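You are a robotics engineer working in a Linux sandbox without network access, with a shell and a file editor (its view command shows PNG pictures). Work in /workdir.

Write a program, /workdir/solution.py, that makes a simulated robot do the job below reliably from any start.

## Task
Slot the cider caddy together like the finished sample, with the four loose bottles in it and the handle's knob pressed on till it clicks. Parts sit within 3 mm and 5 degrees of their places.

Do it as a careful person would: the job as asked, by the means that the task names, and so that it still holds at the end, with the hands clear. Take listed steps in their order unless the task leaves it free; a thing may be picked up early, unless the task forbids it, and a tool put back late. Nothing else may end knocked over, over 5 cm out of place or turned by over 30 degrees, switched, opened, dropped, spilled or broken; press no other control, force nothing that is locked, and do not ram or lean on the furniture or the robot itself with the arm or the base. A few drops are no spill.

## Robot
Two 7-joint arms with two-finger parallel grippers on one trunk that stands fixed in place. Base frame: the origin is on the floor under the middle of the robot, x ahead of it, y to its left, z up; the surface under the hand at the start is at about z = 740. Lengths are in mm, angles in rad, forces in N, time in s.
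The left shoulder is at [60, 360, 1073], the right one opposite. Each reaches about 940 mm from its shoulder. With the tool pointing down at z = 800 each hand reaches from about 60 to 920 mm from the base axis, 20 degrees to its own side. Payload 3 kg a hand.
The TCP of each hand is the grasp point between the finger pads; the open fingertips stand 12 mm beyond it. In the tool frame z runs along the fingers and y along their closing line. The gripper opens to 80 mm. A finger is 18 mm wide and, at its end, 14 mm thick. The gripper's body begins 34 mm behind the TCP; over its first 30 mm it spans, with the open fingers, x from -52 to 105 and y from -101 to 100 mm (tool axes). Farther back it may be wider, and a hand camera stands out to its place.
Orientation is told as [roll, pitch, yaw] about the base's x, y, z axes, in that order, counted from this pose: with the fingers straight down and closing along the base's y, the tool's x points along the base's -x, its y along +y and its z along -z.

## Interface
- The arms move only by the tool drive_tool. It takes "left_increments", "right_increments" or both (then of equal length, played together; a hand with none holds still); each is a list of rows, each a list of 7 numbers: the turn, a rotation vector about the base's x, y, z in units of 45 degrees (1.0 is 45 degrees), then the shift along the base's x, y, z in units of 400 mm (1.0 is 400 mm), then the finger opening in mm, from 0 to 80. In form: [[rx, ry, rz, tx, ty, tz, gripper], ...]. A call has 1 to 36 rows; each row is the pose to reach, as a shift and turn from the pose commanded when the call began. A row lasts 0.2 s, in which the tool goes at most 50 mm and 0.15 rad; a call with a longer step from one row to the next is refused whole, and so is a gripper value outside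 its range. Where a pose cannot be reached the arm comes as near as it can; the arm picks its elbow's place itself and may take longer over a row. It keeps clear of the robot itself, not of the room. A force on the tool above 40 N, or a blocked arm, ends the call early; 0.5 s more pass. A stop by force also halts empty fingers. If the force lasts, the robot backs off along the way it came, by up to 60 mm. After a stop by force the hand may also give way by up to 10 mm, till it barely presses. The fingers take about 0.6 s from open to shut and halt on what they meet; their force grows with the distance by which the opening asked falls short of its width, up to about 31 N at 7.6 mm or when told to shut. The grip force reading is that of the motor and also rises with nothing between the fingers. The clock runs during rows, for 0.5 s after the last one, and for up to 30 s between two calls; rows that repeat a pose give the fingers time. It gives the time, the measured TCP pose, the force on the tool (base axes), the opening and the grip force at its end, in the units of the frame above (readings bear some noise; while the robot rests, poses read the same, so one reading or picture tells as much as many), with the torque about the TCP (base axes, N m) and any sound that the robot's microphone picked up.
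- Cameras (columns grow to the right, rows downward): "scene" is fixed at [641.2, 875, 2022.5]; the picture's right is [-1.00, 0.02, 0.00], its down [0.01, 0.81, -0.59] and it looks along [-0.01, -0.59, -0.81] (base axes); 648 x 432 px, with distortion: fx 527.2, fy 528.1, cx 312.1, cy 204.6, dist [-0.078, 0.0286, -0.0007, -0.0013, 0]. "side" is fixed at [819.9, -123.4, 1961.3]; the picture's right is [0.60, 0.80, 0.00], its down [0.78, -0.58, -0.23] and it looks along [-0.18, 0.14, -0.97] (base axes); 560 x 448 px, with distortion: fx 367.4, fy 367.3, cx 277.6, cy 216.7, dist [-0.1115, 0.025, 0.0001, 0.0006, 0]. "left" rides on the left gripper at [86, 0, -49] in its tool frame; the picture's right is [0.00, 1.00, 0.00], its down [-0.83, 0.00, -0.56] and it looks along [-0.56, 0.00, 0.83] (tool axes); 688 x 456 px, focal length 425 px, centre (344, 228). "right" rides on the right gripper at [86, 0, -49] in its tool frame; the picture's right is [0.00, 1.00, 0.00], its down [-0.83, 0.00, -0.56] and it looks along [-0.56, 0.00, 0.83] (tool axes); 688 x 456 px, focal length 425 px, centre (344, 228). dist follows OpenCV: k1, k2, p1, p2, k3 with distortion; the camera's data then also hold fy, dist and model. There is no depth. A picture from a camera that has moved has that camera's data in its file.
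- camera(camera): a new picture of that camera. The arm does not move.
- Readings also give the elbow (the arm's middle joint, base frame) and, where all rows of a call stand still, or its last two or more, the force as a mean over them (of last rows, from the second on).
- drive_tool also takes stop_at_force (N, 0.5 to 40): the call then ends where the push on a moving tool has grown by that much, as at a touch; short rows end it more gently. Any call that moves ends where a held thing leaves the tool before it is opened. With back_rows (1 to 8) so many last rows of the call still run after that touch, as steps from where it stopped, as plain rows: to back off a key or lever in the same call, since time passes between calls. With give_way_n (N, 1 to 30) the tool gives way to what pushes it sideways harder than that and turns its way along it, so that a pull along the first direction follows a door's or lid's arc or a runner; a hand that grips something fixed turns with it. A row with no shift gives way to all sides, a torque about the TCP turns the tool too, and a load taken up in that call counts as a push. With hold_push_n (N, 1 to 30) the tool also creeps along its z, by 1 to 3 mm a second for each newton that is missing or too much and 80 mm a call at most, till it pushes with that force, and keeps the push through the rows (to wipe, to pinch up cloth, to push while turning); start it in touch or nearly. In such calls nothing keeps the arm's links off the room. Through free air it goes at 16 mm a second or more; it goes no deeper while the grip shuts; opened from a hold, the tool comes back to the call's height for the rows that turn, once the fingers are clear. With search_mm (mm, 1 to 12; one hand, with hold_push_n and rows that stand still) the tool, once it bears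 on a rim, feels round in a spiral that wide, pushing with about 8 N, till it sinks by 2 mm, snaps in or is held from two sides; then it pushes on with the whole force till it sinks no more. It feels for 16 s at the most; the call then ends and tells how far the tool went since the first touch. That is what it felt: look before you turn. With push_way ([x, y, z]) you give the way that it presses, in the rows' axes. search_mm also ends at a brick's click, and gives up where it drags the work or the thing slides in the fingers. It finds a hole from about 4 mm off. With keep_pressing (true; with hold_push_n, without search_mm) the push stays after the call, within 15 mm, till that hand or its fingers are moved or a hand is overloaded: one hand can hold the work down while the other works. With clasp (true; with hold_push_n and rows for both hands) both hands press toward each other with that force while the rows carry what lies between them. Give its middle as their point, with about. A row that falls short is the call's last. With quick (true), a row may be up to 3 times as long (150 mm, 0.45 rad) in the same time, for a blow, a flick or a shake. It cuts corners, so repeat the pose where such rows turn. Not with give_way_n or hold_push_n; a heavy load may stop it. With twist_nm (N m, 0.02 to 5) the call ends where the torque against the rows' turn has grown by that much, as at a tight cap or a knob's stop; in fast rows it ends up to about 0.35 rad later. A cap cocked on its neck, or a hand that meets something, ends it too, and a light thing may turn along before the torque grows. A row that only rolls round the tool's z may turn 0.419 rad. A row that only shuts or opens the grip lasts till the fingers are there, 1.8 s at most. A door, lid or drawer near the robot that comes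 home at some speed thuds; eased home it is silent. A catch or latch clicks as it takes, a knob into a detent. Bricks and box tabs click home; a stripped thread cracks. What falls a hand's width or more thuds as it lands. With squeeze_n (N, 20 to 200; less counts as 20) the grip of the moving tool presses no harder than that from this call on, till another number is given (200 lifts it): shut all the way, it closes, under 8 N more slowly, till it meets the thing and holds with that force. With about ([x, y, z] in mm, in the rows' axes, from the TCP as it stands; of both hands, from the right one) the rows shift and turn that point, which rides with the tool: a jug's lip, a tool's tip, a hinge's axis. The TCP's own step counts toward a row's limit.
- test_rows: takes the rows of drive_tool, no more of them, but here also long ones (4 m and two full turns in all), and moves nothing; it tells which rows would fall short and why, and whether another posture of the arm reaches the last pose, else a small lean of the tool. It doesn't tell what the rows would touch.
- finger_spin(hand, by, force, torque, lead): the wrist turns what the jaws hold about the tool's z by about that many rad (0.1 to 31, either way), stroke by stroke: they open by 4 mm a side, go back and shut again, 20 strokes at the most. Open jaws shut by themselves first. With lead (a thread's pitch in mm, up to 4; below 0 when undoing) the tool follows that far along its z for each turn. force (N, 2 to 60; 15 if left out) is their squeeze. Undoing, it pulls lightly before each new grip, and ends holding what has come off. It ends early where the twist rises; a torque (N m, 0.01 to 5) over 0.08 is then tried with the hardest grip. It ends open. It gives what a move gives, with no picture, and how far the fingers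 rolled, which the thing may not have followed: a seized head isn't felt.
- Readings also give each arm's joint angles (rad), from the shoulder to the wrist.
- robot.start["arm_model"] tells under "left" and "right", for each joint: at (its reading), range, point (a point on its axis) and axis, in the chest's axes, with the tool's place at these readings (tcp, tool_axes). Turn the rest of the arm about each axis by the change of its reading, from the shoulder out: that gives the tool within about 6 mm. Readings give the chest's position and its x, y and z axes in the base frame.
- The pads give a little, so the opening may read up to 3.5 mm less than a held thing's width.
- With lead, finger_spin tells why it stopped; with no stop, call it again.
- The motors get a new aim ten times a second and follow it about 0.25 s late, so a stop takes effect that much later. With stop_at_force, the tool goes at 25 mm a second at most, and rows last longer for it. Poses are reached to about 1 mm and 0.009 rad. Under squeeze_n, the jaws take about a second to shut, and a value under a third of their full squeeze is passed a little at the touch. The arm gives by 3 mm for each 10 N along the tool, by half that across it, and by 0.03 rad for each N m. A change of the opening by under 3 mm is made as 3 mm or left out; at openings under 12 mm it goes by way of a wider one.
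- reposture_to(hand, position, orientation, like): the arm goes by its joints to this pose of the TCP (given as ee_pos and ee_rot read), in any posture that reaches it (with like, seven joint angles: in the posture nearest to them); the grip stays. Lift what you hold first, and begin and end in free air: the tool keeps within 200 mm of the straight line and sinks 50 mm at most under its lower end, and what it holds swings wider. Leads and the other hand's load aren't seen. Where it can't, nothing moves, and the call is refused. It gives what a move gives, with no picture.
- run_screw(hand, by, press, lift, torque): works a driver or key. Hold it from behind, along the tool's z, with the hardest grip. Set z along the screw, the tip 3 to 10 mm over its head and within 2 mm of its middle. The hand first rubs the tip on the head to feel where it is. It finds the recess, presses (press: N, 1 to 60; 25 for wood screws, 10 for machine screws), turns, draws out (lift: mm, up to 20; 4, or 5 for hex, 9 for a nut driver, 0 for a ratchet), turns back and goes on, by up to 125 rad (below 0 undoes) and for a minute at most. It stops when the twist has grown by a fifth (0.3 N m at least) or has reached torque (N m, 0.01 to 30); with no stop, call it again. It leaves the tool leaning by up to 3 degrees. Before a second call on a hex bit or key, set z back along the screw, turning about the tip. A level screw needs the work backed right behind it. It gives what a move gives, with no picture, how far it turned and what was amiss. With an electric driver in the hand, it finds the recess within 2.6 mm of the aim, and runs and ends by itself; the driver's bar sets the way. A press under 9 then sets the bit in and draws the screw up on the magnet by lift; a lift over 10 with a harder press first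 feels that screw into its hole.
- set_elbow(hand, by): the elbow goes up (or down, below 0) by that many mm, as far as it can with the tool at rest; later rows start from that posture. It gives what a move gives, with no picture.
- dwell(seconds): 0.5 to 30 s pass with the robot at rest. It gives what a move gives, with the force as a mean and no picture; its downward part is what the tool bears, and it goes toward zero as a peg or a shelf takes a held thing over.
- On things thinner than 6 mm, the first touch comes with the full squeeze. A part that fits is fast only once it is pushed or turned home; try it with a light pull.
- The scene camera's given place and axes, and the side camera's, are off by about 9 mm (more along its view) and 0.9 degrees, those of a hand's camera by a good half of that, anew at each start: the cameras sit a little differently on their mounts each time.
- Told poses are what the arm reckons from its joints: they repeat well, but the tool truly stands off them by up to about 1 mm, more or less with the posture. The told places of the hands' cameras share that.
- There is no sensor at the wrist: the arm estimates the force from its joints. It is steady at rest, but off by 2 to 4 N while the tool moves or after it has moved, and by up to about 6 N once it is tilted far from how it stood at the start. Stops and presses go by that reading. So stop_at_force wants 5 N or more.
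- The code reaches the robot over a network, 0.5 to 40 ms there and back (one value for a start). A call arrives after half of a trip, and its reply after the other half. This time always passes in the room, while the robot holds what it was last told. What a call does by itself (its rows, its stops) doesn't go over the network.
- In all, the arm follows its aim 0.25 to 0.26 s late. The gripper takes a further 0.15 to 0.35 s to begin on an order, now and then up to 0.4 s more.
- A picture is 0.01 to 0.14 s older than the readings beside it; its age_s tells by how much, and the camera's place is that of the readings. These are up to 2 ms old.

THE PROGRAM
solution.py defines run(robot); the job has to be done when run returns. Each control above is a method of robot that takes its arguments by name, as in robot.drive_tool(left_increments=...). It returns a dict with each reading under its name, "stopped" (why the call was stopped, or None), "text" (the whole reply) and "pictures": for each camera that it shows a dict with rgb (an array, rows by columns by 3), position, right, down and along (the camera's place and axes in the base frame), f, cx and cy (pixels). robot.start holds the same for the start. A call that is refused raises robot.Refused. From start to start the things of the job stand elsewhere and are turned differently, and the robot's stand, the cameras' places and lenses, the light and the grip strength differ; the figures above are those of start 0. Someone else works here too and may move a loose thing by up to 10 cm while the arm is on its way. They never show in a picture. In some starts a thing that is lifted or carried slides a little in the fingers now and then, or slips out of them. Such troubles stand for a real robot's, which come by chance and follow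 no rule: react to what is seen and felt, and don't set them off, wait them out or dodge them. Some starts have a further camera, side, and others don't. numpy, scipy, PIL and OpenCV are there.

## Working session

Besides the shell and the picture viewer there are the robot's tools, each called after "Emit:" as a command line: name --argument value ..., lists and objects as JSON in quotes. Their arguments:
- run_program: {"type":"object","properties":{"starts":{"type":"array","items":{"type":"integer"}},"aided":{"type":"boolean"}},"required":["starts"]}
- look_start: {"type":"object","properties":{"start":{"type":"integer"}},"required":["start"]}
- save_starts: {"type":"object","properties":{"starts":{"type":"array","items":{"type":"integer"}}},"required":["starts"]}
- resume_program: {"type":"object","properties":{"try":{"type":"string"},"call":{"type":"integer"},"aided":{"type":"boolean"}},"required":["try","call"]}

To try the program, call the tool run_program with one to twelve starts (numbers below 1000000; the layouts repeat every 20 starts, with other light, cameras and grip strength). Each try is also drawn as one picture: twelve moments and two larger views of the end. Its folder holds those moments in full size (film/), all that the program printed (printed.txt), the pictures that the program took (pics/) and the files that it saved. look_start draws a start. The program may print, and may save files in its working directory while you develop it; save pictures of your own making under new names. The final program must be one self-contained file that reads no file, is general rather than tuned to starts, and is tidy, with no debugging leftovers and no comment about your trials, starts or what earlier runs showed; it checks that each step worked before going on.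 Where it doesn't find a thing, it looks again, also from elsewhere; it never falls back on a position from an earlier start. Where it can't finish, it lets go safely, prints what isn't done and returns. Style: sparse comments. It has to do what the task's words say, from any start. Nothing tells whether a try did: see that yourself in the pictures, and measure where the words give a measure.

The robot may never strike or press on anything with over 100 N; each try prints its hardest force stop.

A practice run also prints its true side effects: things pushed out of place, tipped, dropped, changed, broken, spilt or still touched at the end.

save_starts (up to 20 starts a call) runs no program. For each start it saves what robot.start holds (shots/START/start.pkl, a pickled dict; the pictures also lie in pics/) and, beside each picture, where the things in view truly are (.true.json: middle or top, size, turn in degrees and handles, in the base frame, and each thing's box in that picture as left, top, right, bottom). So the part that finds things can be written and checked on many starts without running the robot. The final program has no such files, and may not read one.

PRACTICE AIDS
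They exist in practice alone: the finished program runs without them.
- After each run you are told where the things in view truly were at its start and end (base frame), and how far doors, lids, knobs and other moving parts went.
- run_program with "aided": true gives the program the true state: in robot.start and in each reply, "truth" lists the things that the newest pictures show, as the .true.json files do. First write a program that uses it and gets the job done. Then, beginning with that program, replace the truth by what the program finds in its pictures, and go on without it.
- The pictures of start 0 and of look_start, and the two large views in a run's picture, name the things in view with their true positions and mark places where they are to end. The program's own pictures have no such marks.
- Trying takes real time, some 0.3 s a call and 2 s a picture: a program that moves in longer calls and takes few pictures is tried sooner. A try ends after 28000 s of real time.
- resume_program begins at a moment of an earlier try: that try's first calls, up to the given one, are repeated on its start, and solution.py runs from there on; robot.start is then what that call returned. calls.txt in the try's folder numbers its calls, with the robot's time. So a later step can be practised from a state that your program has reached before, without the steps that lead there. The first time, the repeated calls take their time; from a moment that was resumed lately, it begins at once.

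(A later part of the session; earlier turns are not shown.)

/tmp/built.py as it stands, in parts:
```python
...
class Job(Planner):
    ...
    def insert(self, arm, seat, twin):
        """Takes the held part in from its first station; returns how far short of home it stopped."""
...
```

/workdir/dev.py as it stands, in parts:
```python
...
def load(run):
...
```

```bash
cd /workdir && cat dev.py mock.py t.py t2.py sum.sh mkres.py ek.py mont.py; ls runs; ls runs/013* runs/012_start14 | head -60
```

```text
import sys,os,glob,json,pickle,time
_src=''.join(open(f).read() for f in sorted(glob.glob('/workdir/src/*.py')))
open('/tmp/built.py','w').write(_src)
exec(compile(_src,'/tmp/built.py','exec'))
np.set_printoptions(precision=2,suppress=True,linewidth=200)
CAM0=pose((86,0,-48.2),turn([-0.468,-0.468,1.5193]))
def toolof(p): return pose(p['position'],np.array([p['right'],p['down'],p['along']]).T)@inv(CAM0)
def truth_things(tr):
    out=[]
    for x in tr:
        n=x['name'];c=x['centre'];T=at(c[0],c[1],x['foot_top_z'][0],x['yaw'])
        if n=='caddy floor': out.append(Thing(FLOOR,T))
        elif n=='caddy end': out.append(Thing(END,T))
        elif n=='caddy rail':
            out.append(Thing(RAIL,T))
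            out.append(Thing(RACK,at(c[0],c[1],740,x['yaw']+(0 if c[1]>[y for y in tr if y['name']=='caddy floor'][0]['centre'][1] else 180))))
        elif n=='caddy divider': out.append(Thing(UPPER if x['tilt']>90 else LOWER,T))
        elif n=='locking peg': out.append(Thing(PEG,T))
        elif n=='pear cider bottle': out.append(Thing(BOTTLE,T))
        elif n=='handle knob': out.append(Thing(KNOB,T))
        elif n=='key holder': out.append(Thing(HOLDER,T))
        elif n=='caddy handle':
            out.append(Thing(HANDLE,at(*c,x['yaw'])@spin(X,90)@at(z=-93.5)))
            out.append(Thing(REST,at(c[0],c[1],740,x['yaw']-90)))
    return out
def truth(s): return truth_things(json.load(open(f'/workdir/shots/{s}/pics/000_scene.true.json'))['things'])
def overlay(view,things,S=2,reach=3,crop=None):
    im=cv2.resize(view.rgb[...,::-1].astype(np.uint8),None,fx=S,fy=S,interpolation=cv2.INTER_CUBIC)
    for t in things:
        e=Edges(view,t,[o for o in things if o is not t],reach)
        if not e.count: continue
        r=e.residuals()
        for q,a,w in zip(view.project(apply(t.T,e.points)),r,e.weights):
            cv2.circle(im,tuple(int(v) for v in (q+.5)*S*4-2),4,(0,255,0) if abs(a)<1.2 and w>.1 else (0,0,255),-1,cv2.LINE_AA,2)
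    return im
def tile(ims,out,cols):
    h=max(i.shape[0] for i in ims); w=max(i.shape[1] for i in ims)
    M=np.zeros((-(-len(ims)//cols)*h,cols*w,3),np.uint8)
    for k,i in enumerate(ims): M[k//cols*h:k//cols*h+i.shape[0],k%cols*w:k%cols*w+i.shape[1]]=i
    cv2.imwrite(out,M)
def faces(shape,things,views,reach=3,fold=(0,1),thr=0.12,minw=6):
    keys={};rows=[]
    lathe=isinstance(shape.solids[0],Lathe)
    def key(p,n):
        p=p.copy();n=n.copy()
        if lathe:
            r=np.hypot(*p[:2]);n=np.array([(n[:2]@p[:2])/r,0,n[2]]);p=np.array([r,0,p[2]])
        for a in fold:
            if p[a]<0: p[a]*=-1;n[a]*=-1
        n=np.round(n,2)+0.
        k=(tuple(n.tolist()),round(float(n@p)*2)/2 if np.abs(n).max()>.99 else ('z',int(p[2]//(10 if lathe else 25))*(10 if lathe else 25)))
        return keys.setdefault(k,len(keys))
    for v in views:
        for t in things:
            if t.shape is not shape: continue
            e=Edges(v,t,[o for o in things if o is not t],reach)
            if not e.count: continue
            r=e.residuals();J=e.slopes()[0][:,:3]
            for i,k in enumerate(e.index):
                n1,n2=shape.n1[k],shape.n2[k]
                if e.weights[i]<.2: continue
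                if n1@n2>.95: c=[J[i]@n1/2,J[i]@n2/2]
                else: c=J[i]@np.linalg.pinv(np.array([n1,n2]))
                rows.append((key(shape.points[k],n1),key(shape.points[k],n2),c[0],c[1],r[i],e.weights[i]))
    A=np.zeros((len(rows),len(keys)));r=np.array([x[4] for x in rows]);w0=np.array([x[5] for x in rows])
    for i,x in enumerate(rows): A[i,x[0]]+=x[2];A[i,x[1]]+=x[3]
    d=np.zeros(len(keys))
    for s in (3,2,1,.7,.5,.5):
        w=w0/(1+((r+A@d)/s)**2);H=A.T@(w[:,None]*A)+np.eye(len(keys))*.5;d=-np.linalg.solve(H,A.T@(w*r))
    sd=np.sqrt(np.diag(np.linalg.inv(H)))
    print('==',shape.name)
    for k,i in sorted(keys.items(),key=lambda x:str(x[0])):
        if abs(d[i])>thr and sd[i]<1/np.sqrt(minw): print('  ',k,'%+.2f +-%.2f'%(d[i],sd[i]*.5))
def readings(o,h): return pose(o[h+'_ee_pos'],Rotation.from_euler('xyz',o[h+'_ee_rot']).as_matrix()@DOWN)
def load(run):
    d=glob.glob(f'/workdir/runs/{run:03d}_*')[0];log=pickle.load(open(d+'/log.pkl','rb'))
    files=[f for f in sorted(glob.glob(d+'/pics/*.png'),key=lambda f:int(os.path.basename(f).split('_')[0])) if '/000_' not in f];out=[];k=0
    for n,kw,o in log:
        if o and 'left_ee_pos' in o: last=o
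        if n=='camera':
            h=kw['camera'];p=dict(o['pictures'][h]);p['rgb']=cv2.imread(files[k])[...,::-1].copy();p['file']=os.path.basename(files[k]);k+=1
            p['hand']=h;p['o']=last;p['truth']=o.get('truth');out.append(p)
    return log,out
def loads(run,start):
    d=glob.glob(f'/workdir/runs/{run:03d}_start{start}')[0];log=pickle.load(open(d+'/log.pkl','rb'))
    files=[f for f in sorted(glob.glob(d+'/pics/*.png'),key=lambda f:int(os.path.basename(f).split('_')[0])) if '/000_' not in f];out=[];k=0
    for n,kw,o in log:
        if o and 'left_ee_pos' in o: last=o
        if n=='camera':
            h=kw['camera'];p=dict(o['pictures'][h]);p['rgb']=cv2.imread(files[k])[...,::-1].copy();p['file']=os.path.basename(files[k]);k+=1
            p['hand']=h;p['o']=last;p['truth']=o.get('truth');out.append(p)
    return log,out
def survey(s):
    log,pics=loads(5 if s<3 else 6,s);m={'left':Mount(),'right':Mount()}
    return [mkview(p,m[p['hand']]) for p in pics],m,pics
PAL=np.array([(128,128,128),(130,200,240),(255,80,0),(0,200,0),(20,40,140),(0,255,255)],np.float32)
def paint(c): return np.clip((c@PAL)/np.maximum(c.sum(2,keepdims=True),1),0,255).astype(np.uint8)
SH={s.name:s for s in (FLOOR,END,RAIL,PEG,RACK,REST,LOWER,UPPER,HOLDER,KNOB,HANDLE,BOTTLE)}
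def solved(s):
    vs,m,pics=survey(s);th,ms,sl=pickle.load(open('/workdir/res.pkl','rb'))[s]
    for h in m: m[h].T=ms[h]
    for v,a in zip(vs,sl): v.slack=a
    return vs,m,[Thing(SH[n],T) for n,T in th]
def around(im,view,p,r,S):
    c=(view.project(p)*S).astype(int);im=cv2.copyMakeBorder(im,r,r,r,r,0);c=np.clip(c,0,np.array(im.shape[1::-1])-2*r)
    return im[c[1]:c[1]+2*r,c[0]:c[0]+2*r]

def mkview(p,mount):
    h=p['hand'];o='left' if h=='right' else 'right';T=readings(p['o'],h);U=readings(p['o'],o)
    v=View(p,T,mount,fingers(BLIND,T,p['o'][h+'_width'])+[Thing(PALM,U)]+fingers(FINGER,U,p['o'][o+'_width']));v.rgb=p['rgb'];v.tool=T;v.file=p['file'];return v
class End(BaseException): pass
class Replay:
    class Refused(Exception): pass
    def __init__(s,run,start,stop=None):
        s.log,pics=loads(run,start);s.pics=iter(pics);s.k=0;s.start=s.log[0][2];s.stop=stop;s.file=None
    def __getattr__(s,n):
        def f(**kw):
            s.k+=1
            if s.k>=len(s.log) or s.k==s.stop: raise End(f'log ends at {s.k}')
            m,_,o=s.log[s.k]
            if m!=n: raise End(f'diverged at {s.k}: {n} vs {m}')
            if o is None: raise s.Refused('x')
            if n=='camera':
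                p=next(s.pics);s.file=p['file'];return {'pictures':{kw['camera']:p}}
            return o
        return f
def world(run,s):
    th,ms,ol=pickle.load(open(f'/workdir/runs/{run:03d}_start{s}/world.pkl','rb'));m={h:Mount() for h in ms}
    for h in m: m[h].T=ms[h]
    log,pics=loads(run,s)
    return [mkview(p,m[p['hand']]) for p in pics],[Thing(SH[n],T) for n,T in th],m
def faces_multi(shape,data,**k):
    # merge starts by giving faces() per-view thing lists
    import types
    keys={};rows=[];lathe=shape.round;fold=k.get('fold',(0,1));bz=k.get('bz',10 if lathe else 25)
    def key(p,n):
        p=p.copy();n=n.copy()
        if lathe:
            r=np.hypot(*p[:2]);n=np.array([(n[:2]@p[:2])/r,0,n[2]]);p=np.array([r,0,p[2]])
        for a in fold:
            if p[a]<0: p[a]*=-1;n[a]*=-1
        n=np.round(n,1 if lathe else 2)+0.
        kk=(tuple(n.tolist()),round(float(n@p)*2)/2 if np.abs(n).max()>.99 and not (lathe and n[0]) else ('z',int(p[2]//bz)*bz))
        return keys.setdefault(kk,len(keys))
    for views,things,free in data:
      for v in views:
        for t in free:
            if t.shape is not shape or not v.faces(t): continue
            e=Edges(v,t,[o for o in things if o is not t],3)
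            if not e.count: continue
            r=e.residuals();J=e.slopes()[0][:,:3]
            for i,k_ in enumerate(e.index):
                n1,n2=shape.n1[k_],shape.n2[k_]
                if e.weights[i]<.2: continue
                c=[J[i]@n1/2,J[i]@n2/2] if n1@n2>.95 else J[i]@np.linalg.pinv(np.array([n1,n2]))
                rows.append((key(shape.points[k_],n1),key(shape.points[k_],n2),c[0],c[1],r[i],e.weights[i]))
    A=np.zeros((len(rows),len(keys)));r=np.array([x[4] for x in rows]);w0=np.array([x[5] for x in rows])
    for i,x in enumerate(rows): A[i,x[0]]+=x[2];A[i,x[1]]+=x[3]
    d=np.zeros(len(keys))
    for s in (3,2,1,.7,.5,.5):
        w=w0/(1+((r+A@d)/s)**2);H=A.T@(w[:,None]*A)+np.eye(len(keys))*.5;d=-np.linalg.solve(H,A.T@(w*r))
    sd=np.sqrt(np.diag(np.linalg.inv(H)))
    print('==',shape.name,'; '.join(f"{k_[0]} {k_[1]} {d[i]:+.1f}" for k_,i in sorted(keys.items(),key=lambda x:str(x[0])) if abs(d[i])>.2 and sd[i]<.3))
from dev import *
import traceback
class Mock:
    class Refused(Exception): pass
    def __init__(s,st):
        s.start=pickle.load(open(f'/workdir/shots/{st}/start.pkl','rb'));s.o={k:v for k,v in s.start.items() if k.startswith(('left','right'))};s.n=0;s.t=0;s.cmd={}
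    def setT(s,h,T):
        s.o[h+'_ee_pos']=T[:3,3].copy();s.o[h+'_ee_rot']=Rotation.from_matrix(T[:3,:3]@DOWN).as_euler('xyz')
        s.o[h+'_joint angles']=getattr(s.job,h).chain.solve([T])[0][0]
    def drive_tool(s,**k):
        s.n+=1
        for h in('left','right'):
            r=k.get(h+'_increments')
            if r:
                a=getattr(s.job,h);s.t+=len(r)*.2+.5;r=r[-1];T=pose(a.aim[:3,3]+np.array(r[3:6])*400,turn(np.array(r[:3])*np.pi/4)@a.aim[:3,:3]);s.setT(h,T)
                s.o[h+'_width']=r[6] if r[6]>0 else s.job.want
        return dict(s.o,stopped=None,text='')
    def test_rows(s,**k): s.n+=1;return {'text':''}
    def set_elbow(s,**k): return dict(s.o,stopped=None)
    def reposture_to(s,**k): return dict(s.o,stopped=None)
class MJob(Job):
    def spot_check(s,thing,views): return 0,0
    def watch(s,*a,**k): return {}
    def take_hold(s,arm,thing,grasp): s.want=grasp.width-1;return super().take_hold(arm,thing,grasp)
def mjob(st):
    r=Mock(st);j=MJob(r);r.job=j
    th,_,ol=pickle.load(open(f'/workdir/worlds/{st}.pkl','rb'))
    j.things+=[Thing(SH[n],T) for n,T in th];j.outline=ol;j.sample=j.things[1:16]
    for a in j.arms:
        r.setT(a.side,a.home);a.read(r.o);a.aim=a.T;a.snap=(lambda a:lambda:Eye(a.T,a.mount,[]))(a)
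    return j,r
def top(j,extra=(),S=.8):
    im=np.full((int(800*S),int(1400*S),3),255,np.uint8)
    px=lambda p:np.round(np.c_[(700-p[:,1])*S,(1150-p[:,0])*S]).astype(np.int32)
    cv2.polylines(im,[px(j.outline)],True,(0,0,0))
    ps=[(patch,t.shape.solids[0].colour) for t in j.things for patch in np.split(apply(t.T,t.shape.corners),t.shape.cuts)]
    for p,c in sorted(ps,key=lambda x:x[0][:,2].max()): cv2.fillPoly(im,[px(p)],PAL[min(c,5)].tolist())
    for p in extra:
        for q in px(p): cv2.circle(im,tuple(q.tolist()),1,(255,0,255),-1)
    return im
def why(e,n=3):
    tb=e.__traceback__
    while tb.tb_next: tb=tb.tb_next
    L=tb.tb_frame.f_locals
    if 'goal' not in L or not isinstance(L['self'],Arm): return
    a=L['self'];goal=L['goal'];print(a.T[:3,3],a.T[:3,2],goal[:3,3],goal[:3,2],a.chain.twist(a.T),a.chain.twist(goal))
    R=list(a.routes(goal))
    for route in [R[1],R[len(R)//2],R[-3]][:n]:
        path=[a.T]
        for T in route: path+=a.line(path[-1],T,18,7)
        q,aw=a.chain.solve(path);print([T[:3,3].round() for T in route],''.join('.' if np.isfinite(x) else 'X' for x in aw))
        print(' '.join('%d'%a.room(T,a.obstacles(),L['width'],q=qq) for T,qq in zip(path,q)))
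        print('apart',min(a.apart(T,qq,L['width']) for T,qq in zip(path,q)))
def endjob(run,st,tag='end'):
    import shutil
    th,_,ol=pickle.load(open(f'/workdir/runs/{run:03d}_start{st}/{tag}.pkl','rb'))
    j,r=mjob(st%20);del j.things[:];j.things+=[Thing(SH[n],T) for n,T in th];j.outline=ol;j.sample=j.things[1:16]
    j.floor=j.things[0];j.site=j.floor.T
    for s in j.seats:
        for t in j.loose(s.shape):
            if norm(t.middle-apply(j.floor.T@s.T,s.shape.middle))<6: s.thing=t;break
    return j,r
from mock import *
for s in map(int,sys.argv[1:]):
    j,r=mjob(s);t0=time.time()
    print('=====',s)
    try:
        j.lay_floor()
        for seat in j.seats[:-1]:
            t1=time.time();j.fill(seat);print('   cpu %.0f'%(time.time()-t1))
    except Trouble as e: print("FAIL",e,[f.name for f in traceback.extract_tb(e.__traceback__)])
    print('cpu',time.time()-t0,'calls',r.n,'t',r.t)
    cv2.imwrite(f'v/m{s}.png',top(j))
from mock import *
j,r=mjob(0);j.floor=j.loose(FLOOR)[0];j.site=j.floor.T=at(612,-12,740,90)
k=int(sys.argv[1])
for s in j.seats[:k]: s.thing=j.loose(s.shape)[0];s.thing.T=j.floor.T@s.T
seat=j.seats[k];goal=j.goal(seat);way=j.way(seat);print(goal[:3,3],way)
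for g in GRASPS[seat.shape]:
  for a in j.arms:
    for tw in twins(seat.shape):
        tool=goal@tw@g.T
        poses=[tool, backed(tool, 35), backed(tool, 75)] + [shifted(tool, step * share) for step in way for share in (0.5, 1)]
        q,aw=a.chain.solve(poses)
        if not np.isfinite(aw).all(): continue
        rooms=[a.room(T,j.things,g.release,NOTHING,qq) for T,qq in zip(poses,q)]
        if min(rooms)>-2: print(a.side,g.T[:3,3],tool[:3,2],tool[:3,0],round(aw.max(),1),np.array(rooms))
for g in GRASPS[seat.shape]:
    a=j.left
    for tw in twins(seat.shape):
        tool=goal@tw@g.T
        print(g.T[:3,3],tool[:3,2],[(part.name,t.name,round(between(part,t,5),1)) for part in a.body(tool,g.release) for t in j.things if between(part,t,5)<3])
grep -v -E "^(grip|touch|pushed|placed|   cpu)" | awk '/^fill/{printf "%s:%s:%s ",substr($2,1,3),substr($3=="divider"?$4:$3,1,1),($3=="divider"?$5:$4);next}/^shift/{printf "[>%s %s %s %.1f] ",$2,$4,$(NF-1),$NF;next}/^no watcher/{printf "(nw) ";next}/^=====/{printf "\n#%s ",$2;next}/^site/{printf "%s ",$0;next}{print}' | cut -c1-420
import sys,pickle,glob,os,numpy as np
run,st,tag,exp=int(sys.argv[1]),int(sys.argv[2]),sys.argv[3],sys.argv[4]
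d=f'/workdir/runs/{run:03d}_start{st}/'
w=pickle.load(open(d+tag+'.pkl','rb'))
if os.path.exists(d+tag+'.meta'): meta=pickle.load(open(d+tag+'.meta','rb'))
else:
    log=pickle.load(open(d+'log.pkl','rb'));meta=dict(calls=len(log)-1,start={k:log[0][2][k] for k in('arm_model','chest position','chest axes')})
def plain(x):
    if isinstance(x,dict): return {k:plain(v) for k,v in x.items()}
    if isinstance(x,(list,tuple)): return [plain(v) for v in x]
    return x.tolist() if hasattr(x,'tolist') else x
src=''.join(open(f).read() for f in sorted(glob.glob('/workdir/src/*.py')))
open('/workdir/solution.py','w').write(src+'\nSTATE='+repr(plain((w,meta)))+'\n'+open(exp).read()+open('/workdir/hooks.py').read())
print('call',meta['calls'])
def run(robot):
    import traceback
    NOTE_FILE[0]=open('notes.txt','w')
    b=restore(robot,STATE)
    seat=b.seats[-1];knob=b.loose(KNOB)[0];handle=b.seats[-2].thing
    plan=b.plan(knob,b.goal(seat),b.way(seat));arm=plan.arm;note(arm.side,plan.cost,plan.grasp.T)
    b.pick(knob,plan)
    arm.travel(b.tool_for(arm,seat,plan.put,b.way(seat)[0]))
    b.send_watcher(arm,seat,plan.put)
    b.line_up(arm,seat,plan.put,0)
    arm.move(b.tool_for(arm,seat,plan.put,b.way(seat)[1]),speed=5)
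    b.line_up(arm,seat,plan.put,1)
    o=arm.other;ax=-handle.T[:3,2]
    face=handle.p
    T=hand_pose(face+ax*(9.5+8),heading(b.floor.T)+180,0,PAD)
    o.travel(shifted(T,60*Z),0);o.settle(T);o.snap()
    o.settle(shifted(T,-ax*7.7));o.snap();arm.snap()
    note('f0',o.force@ax,arm.force@ax,ax)
    dump(b,'pre')
    note('feel',arm.feel(ax*25,6,1.5),(arm.held.p-b.goal(seat)[:3,3])@ax,o.force@ax,arm.force@ax)
    for k in range(16):
        A,B=shifted(arm.aim,ax*0.9),shifted(o.aim,-ax*0.35)
        r=arm.call('drive_tool',**{arm.side+'_increments':arm.rows([A]*3),o.side+'_increments':o.rows([B]*3)});arm.aim,o.aim=A,B
        note(k,round((arm.held.p-b.goal(seat)[:3,3])@ax,2),round((o.T[:3,3]-face)@ax-9.5,2),o.force,arm.force,arm.width,r['stopped'],[(k_,v) for k_,v in r.items() if not k_.startswith(('left','right','chest','time','text','truth','pict','stopped'))])
        if r['stopped'] or 'click' in r['text'] or -arm.force@ax>33: note(r['text'][-300:]);break
    arm.snap();o.snap()
    b.let_go(arm);o.move(shifted(o.T,ax*10),speed=4);o.move(shifted(o.T,Z*50))
    seat.thing=knob
    b.watch(arm,[arm.snap(),o.snap()],{knob:spread(4,3,3),handle:spread(3,1,3)})
    note(b.error(seat),b.error(b.seats[-2]),inv(handle.T)@knob.T)
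import sys,cv2,numpy as np
def mont(files,out,cols=2,scale=1.0):
    ims=[cv2.imread(f) for f in files]
    ims=[cv2.resize(i,None,fx=scale,fy=scale,interpolation=cv2.INTER_CUBIC) for i in ims]
    h=max(i.shape[0] for i in ims); w=max(i.shape[1] for i in ims)
    rows=(len(ims)+cols-1)//cols
    M=np.zeros((rows*h,cols*w,3),np.uint8)
    for k,i in enumerate(ims):
        M[k//cols*h:k//cols*h+i.shape[0],k%cols*w:k%cols*w+i.shape[1]]=i
        cv2.putText(M,files[k].split('/')[-1][:-4],(k%cols*w+4,k//cols*h+14),0,0.45,(255,0,255),1)
    cv2.imwrite(out,M)
if __name__=='__main__':
    mont(sys.argv[4:],sys.argv[1],int(sys.argv[2]),float(sys.argv[3]))
002_start0
003_start1
004_start0
005_start0
005_start1
005_start2
006_start10
006_start11
006_start3
006_start4
006_start5
006_start6
006_start7
006_start8
006_start9
007_start17
008_start12
008_start13
008_start14
008_start15
008_start16
008_start17
008_start18
008_start19
009_start0
010_start3
011_start3
012_start0
012_start13
012_start14
012_start3
013_start14
runs/012_start14:
calls.txt
end.pkl
film
film.png
log.pkl
notes.txt
pics
printed.txt
solution.py
world.pkl

runs/013_start14:
calls.txt
film
film.png
log.pkl
notes.txt
pics
pre.meta
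pre.pkl
printed.txt
solution.py
```

View /workdir/runs/013_start14/film.png

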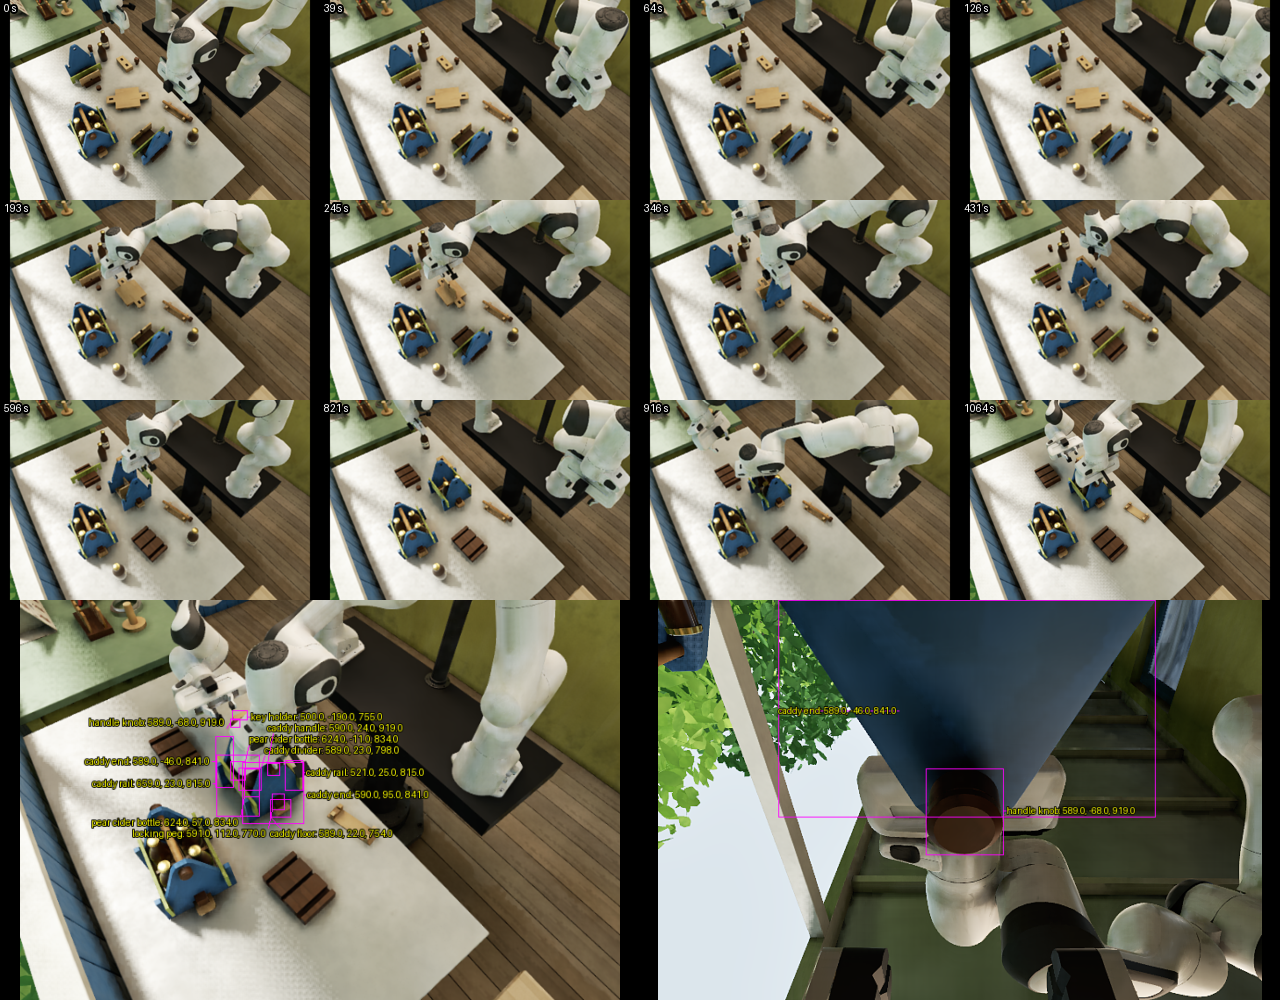

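```bash
cd /workdir && cat runs/013_start14/notes.txt | cut -c1-260; head -40 runs/013_start14/calls.txt | cut -c1-200; ls runs/013_start14/pics
```

```text
right 3.7641334081803715 [[-1.  0.  0.  0.]
 [ 0.  1.  0.  0.]
 [ 0.  0. -1. 17.]
 [ 0.  0.  0.  1.]]
spot knob [ 1. 50.] [ 1.09 -0.1   0.03 -0.   -0.    0.01]
spot knob [ 0.98 54.  ] [-0.03 -0.03  0.14 -0.   -0.    0.02]
grip knob 26.6 [ 0.    0.14 -0.91  0.    0.    0.01]
watch floor 0.64/36 [1.  1.1 0.1 0.1 0.1 0. ] knob 0.98/52 [-0.5 -0.2  0.7 -0.2 -0.2  0. ]
watch floor 0.54/41 [ 2.4 -0.5 -0.3 -0.   0.2 -0.2] knob 0.98/52 [-0.1 -0.1  0.2  0.  -0.1 -0. ]
watch floor 0.48/42 [-0.   0.5 -0.2  0.   0.2  0.1] knob 0.81/52 [-0.2  0.1  0.1  0.2  0.1  0. ]
watch floor 0.63/43 [-1.  -0.3 -0.1  0.   0.1  0.2] knob 0.92/52 [ 0.6 -0.  -0.2 -0.  -0.1  0. ]
f0 0.6218866884520375 -0.22563334390505416 [0.01 1.   0.01]
feel True -6.559230528168683 -0.07563400097352402 -1.0474814770636185
0 -5.95 1.86 [1.9 0.6 0.7] [ 2.5 -2.3  5.5] 26.6 None []
1 -5.95 1.86 [1.1 2.7 0.9] [ 2.9 -4.1  5.6] 26.6 None []
2 -5.95 1.86 [1.4 2.7 0.8] [ 2.9 -4.1  5.7] 26.6 None []
3 -5.25 2.36 [1.8 2.6 0.7] [ 3.2 -3.9  6.7] 26.6 None []
4 -2.06 -0.04 [ 1.2 -0.1  0.3] [ 2.7 -0.4  3.4] 26.6 None []
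5 -0.66 0.06 [1.1 0.  0.3] [ 3.8 -0.9  3.6] 26.6 None []
6 -1.06 -0.63 [0.7 1.  0.7] [ 3.8 -2.2  3.2] 26.6 None []
7 -0.66 -0.33 [0.7 2.3 0.6] [ 3.4 -3.7  3.1] 26.6 None []
8 0.05 0.37 [1.1 3.1 1. ] [ 3.1 -4.9  3.3] 26.6 None []
9 0.05 0.37 [1.2 5.5 1. ] [ 2.5 -7.6  3.4] 26.6 None []
10 0.05 0.37 [1.2 5.5 1. ] [ 2.5 -7.5  3.4] 26.6 None []
11 0.75 0.77 [1.3 6.3 1. ] [ 2.6 -9.2  4.1] 26.6 None []
12 0.85 0.77 [0.6 8.  1.2] [  2.  -10.8   4.1] 26.6 None []
13 1.46 1.57 [0.9 9.1 1.2] [  1.6 -12.5   4.7] 26.6 None []
14 1.46 1.57 [1.  9.1 1.2] [  1.9 -12.5   4.7] 26.6 None []
15 1.36 1.47 [ 0.9 11.5  1.2] [  1.1 -14.9   4.9] 26.6 None []
watch floor 0.96/56 [ 0.6 -0.6 -0.3  0.   0.1 -0. ] knob 0.86/50 [-0.3  0.2  2.9  0.2  0.  -0.1] handle 0.97/35 [-0.9 -1.1 -1.9  0.1  0.5 -0. ]
[3.23 0.16] [0.83 0.08] [[  1.     0.    -0.    -0.73]
 [ -0.     1.     0.    -0.05]
 [  0.    -0.     1.   176.15]
 [  0.     0.     0.     1.  ]]
1 1.9 s drive_tool
2 3.0 s drive_tool
3 3.1 s test_rows
4 6.4 s drive_tool
5 6.5 s test_rows
6 8.6 s drive_tool
7 8.6 s camera
8 8.7 s test_rows
9 12.0 s drive_tool
10 12.0 s camera
11 12.1 s test_rows
12 15.0 s drive_tool
13 15.0 s camera
14 15.1 s test_rows
15 18.4 s drive_tool
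16 18.4 s camera
17 18.5 s test_rows
18 21.4 s drive_tool
19 21.4 s camera
20 21.4 s test_rows
21 23.7 s drive_tool
22 23.8 s camera
23 23.8 s test_rows
24 26.1 s drive_tool
25 26.1 s camera
26 26.2 s test_rows
27 30.4 s drive_tool
28 30.4 s camera
29 30.4 s test_rows
30 33.9 s drive_tool
31 33.9 s camera
32 34.0 s test_rows
33 38.8 s drive_tool
34 40.3 s drive_tool
35 40.3 s test_rows
36 42.4 s drive_tool
37 42.4 s camera
38 42.5 s test_rows
39 45.8 s drive_tool
40 45.8 s camera
679_right.json
679_right.png
681_right.json
681_right.png
694_right.json
694_right.png
695_left.json
695_left.png
697_right.json
697_right.png
698_left.json
698_left.png
701_right.json
701_right.png
702_left.json
702_left.png
709_left.json
709_left.png
711_left.json
711_left.png
712_right.json
712_right.png
730_right.json
730_right.png
731_left.json
731_left.png
737_right.json
737_right.png
738_left.json
738_left.png
```

```bash
cd /workdir && cat > /tmp/a.py <<'E'
import sys; sys.path.insert(0,'/workdir')
from dev import *
log=pickle.load(open('/workdir/runs/012_start14/log.pkl','rb'))
def show(log,a=0):
  for k,(n,kw,o) in enumerate(log):
    if k<a: continue
    if o and o.get('truth') and n in('camera','start'):
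        print(k,n,kw.get('camera'),[(t['name'][-6:],t['centre'],t.get('tilt')) for t in o['truth'] if t['name'] in('caddy end','caddy handle','caddy floor') and t['centre'][0]<700])
    elif o and n=='drive_tool':
        h='left' if 'left_increments' in kw else 'right'
        print(k,h,np.array(o[h+'_ee_pos']),np.array(o[h+'_ee_rot']),o[h+'_width'],o['stopped'],o['time_s'])
show(log,588)
print('----')
log=pickle.load(open('/workdir/runs/013_start14/log.pkl','rb'))
show(log[:30])
E
python3 /tmp/a.py | cut -c1-250
```

```text
588 left [435.8 356.2 842.1] [ 0.   -0.01 -1.31] 50.0 None 933.4
589 camera left [(' floor', [589.0, 22.0, 754.0], 0), ('dy end', [590.0, 94.0, 841.0], 0), ('dy end', [589.0, -50.0, 841.0], 0), ('handle', [460.0, 270.0, 764.0], 90)]
590 left [437.2 356.1 808.1] [-0.01  0.   -1.31] 50.0 None 935.2
591 camera left [(' floor', [589.0, 22.0, 754.0], 0), ('dy end', [590.0, 94.0, 841.0], 0), ('dy end', [589.0, -50.0, 841.0], 0), ('handle', [460.0, 270.0, 764.0], 90)]
592 left [437.5 356.5 792.8] [ 0.    0.01 -1.32] 50.0 None 936.7
593 left [437.4 356.5 792.9] [ 0.    0.01 -1.31] 50.0 None 937.4
594 left [437.4 356.7 768.9] [ 0.    0.01 -1.31] 50.0 None 939.3
595 left [437.5 356.8 768.9] [ 0.    0.01 -1.31] 26.6 None 940.8
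596 left [437.  357.4 809.2] [ 0.    0.01 -1.31] 26.6 None 943.0
598 left [589.7 308.7 924.1] [ 0.    0.   -1.57] 26.6 None 947.5
600 right [ 687.2  -49.1 1094.5] [-0.   -0.41  2.09] 80.1 None 953.0
601 camera left [(' floor', [589.0, 22.0, 754.0], 0), ('dy end', [590.0, 94.0, 841.0], 0), ('dy end', [589.0, -50.0, 841.0], 0), ('handle', [589.0, 218.0, 919.0], 90)]
602 camera right [(' floor', [589.0, 22.0, 754.0], 0), ('dy end', [590.0, 94.0, 841.0], 0), ('dy end', [589.0, -50.0, 841.0], 0), ('handle', [589.0, 218.0, 919.0], 90)]
603 left [590.7 306.8 924.9] [-0.    0.01 -1.57] 26.6 None 954.4
604 left [590.6 291.7 924.3] [-0.    0.01 -1.57] 26.6 None 955.7
605 camera left [(' floor', [589.0, 22.0, 754.0], 0), ('dy end', [590.0, 94.0, 841.0], 0), ('dy end', [589.0, -50.0, 841.0], 0), ('handle', [590.0, 202.0, 919.0], 90)]
606 camera right [(' floor', [589.0, 22.0, 754.0], 0), ('dy end', [590.0, 94.0, 841.0], 0), ('dy end', [589.0, -50.0, 841.0], 0), ('handle', [590.0, 202.0, 919.0], 90)]
607 left [590.7 291.8 924.4] [ 0.    0.   -1.57] 26.6 None 957.1
608 left [591.2 292.8 924.2] [ 0.01  0.01 -1.56] 26.6 None 957.8
609 left [591.5 291.3 925.2] [-0.01  0.01 -1.57] 26.6 None 958.5
610 left [589.7 148.9 924. ] [-0.01  0.01 -1.57] 26.6 None 966.2
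611 camera left [(' floor', [589.0, 22.0, 754.0], 0), ('dy end', [590.0, 95.0, 841.0], 0), ('dy end', [589.0, -50.0, 841.0], 0), ('handle', [590.0, 59.0, 919.0], 90)]
612 camera right [(' floor', [589.0, 22.0, 754.0], 0), ('dy end', [590.0, 95.0, 841.0], 0), ('dy end', [589.0, -50.0, 841.0], 0), ('handle', [590.0, 59.0, 919.0], 90)]
613 left [588.6 149.4 924.5] [-0.    0.02 -1.57] 26.6 None 967.7
614 left [589.5 111.4 924.3] [-0.    0.02 -1.57] 26.6 None 971.5
615 left [589.5 111.4 924.3] [-0.    0.02 -1.57] 39.5 None 972.5
616 left [590.1 110.7 954.2] [-0.    0.02 -1.57] 39.5 None 974.7
617 left [590.5 110.2 999.5] [-0.    0.02 -1.57] 39.5 None 976.4
618 camera left [(' floor', [589.0, 22.0, 754.0], 0), ('dy end', [590.0, 94.0, 841.0], 0), ('dy end', [589.0, -50.0, 841.0], 0), ('handle', [589.0, 22.0, 919.0], 90)]
619 camera right [(' floor', [589.0, 22.0, 754.0], 0), ('dy end', [590.0, 94.0, 841.0], 0), ('dy end', [589.0, -50.0, 841.0], 0), ('handle', [589.0, 22.0, 919.0], 90)]
621 right [ 359.8 -530.1 1130. ] [ 0. -0. -0.] 80.1 None 982.1
----
0 start None [(' floor', [589.0, 22.0, 754.0], 0), ('dy end', [590.0, 94.0, 841.0], 0), ('dy end', [589.0, -50.0, 841.0], 0), ('handle', [589.0, 22.0, 919.0], 90)]
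2 left [ 359.5  530.1 1129.5] [-0.  0.  0.] 39.5 None 986.8
4 right [ 718.3 -121.   832.1] [-0.    0.    0.16] 50.0 None 992.2
5 right [ 718.4 -121.1  832.4] [-0.    0.    0.16] 50.0 None 992.9
6 camera right [(' floor', [589.0, 22.0, 754.0], 0), ('dy end', [590.0, 94.0, 841.0], 0), ('dy end', [589.0, -50.0, 841.0], 0), ('handle', [589.0, 22.0, 919.0], 90)]
7 right [ 719.3 -120.9  797.1] [-0.    0.    0.17] 50.0 None 994.7
8 camera right [(' floor', [589.0, 22.0, 754.0], 0), ('dy end', [590.0, 94.0, 841.0], 0), ('dy end', [589.0, -50.0, 841.0], 0), ('handle', [589.0, 22.0, 919.0], 90)]
9 right [ 719.6 -120.8  781.5] [ 0.   -0.01  0.18] 50.0 None 996.3
10 right [ 718.3 -121.1  781.7] [-0.   -0.01  0.19] 50.0 None 997.0
11 right [ 719.6 -120.7  781.2] [-0.01 -0.01  0.18] 50.0 None 997.8
12 right [ 720.8 -121.1  759.7] [-0.01 -0.01  0.18] 50.0 None 999.5
13 right [ 719.2 -120.9  758.4] [-0.01 -0.01  0.18] 26.6 None 1001.3
14 right [ 719.6 -120.1  798.1] [-0.01 -0.01  0.18] 26.6 None 1003.4
16 right [ 599.8 -116.1  994.9] [ 0.04 -1.42  1.4 ] 26.6 None 1011.5
17 right [ 587.5 -115.2  920.5] [ 1.   -1.56  0.56] 26.6 None 1014.4
19 left [ 513.9  -61.3 1020.9] [ 0.   -0.41 -0.35] 79.4 None 1018.9
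20 camera right [(' floor', [589.0, 22.0, 754.0], 0), ('dy end', [590.0, 95.0, 841.0], 0), ('dy end', [588.0, -47.0, 841.0], 2), ('handle', [589.0, 27.0, 919.0], 90)]
21 camera left [(' floor', [589.0, 22.0, 754.0], 0), ('dy end', [590.0, 95.0, 841.0], 0), ('dy end', [588.0, -47.0, 841.0], 2), ('handle', [589.0, 27.0, 919.0], 90)]
22 right [ 586.9 -111.8  918.6] [ 1.57 -1.56 -0.02] 26.6 None 1020.9
23 camera right [(' floor', [589.0, 22.0, 754.0], 0), ('dy end', [590.0, 95.0, 841.0], 0), ('dy end', [588.0, -47.0, 841.0], 2), ('handle', [589.0, 27.0, 919.0], 90)]
24 camera left [(' floor', [589.0, 22.0, 754.0], 0), ('dy end', [590.0, 95.0, 841.0], 0), ('dy end', [588.0, -47.0, 841.0], 2), ('handle', [589.0, 27.0, 919.0], 90)]
25 right [ 586.8 -112.   918.7] [ 2.3  -1.56 -0.75] 26.6 None 1022.2
26 right [587.2 -96.5 918.3] [ 2.29 -1.56 -0.74] 26.6 None 1024.1
27 camera right [(' floor', [589.0, 22.0, 754.0], 0), ('dy end', [590.0, 95.0, 841.0], 0), ('dy end', [588.0, -47.0, 841.0], 2), ('handle', [589.0, 27.0, 919.0], 90)]
28 camera left [(' floor', [589.0, 22.0, 754.0], 0), ('dy end', [590.0, 95.0, 841.0], 0), ('dy end', [588.0, -47.0, 841.0], 2), ('handle', [589.0, 27.0, 919.0], 90)]
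29 right [587.9 -97.  918.2] [ 2.28 -1.56 -0.72] 26.6 None 1025.5
```

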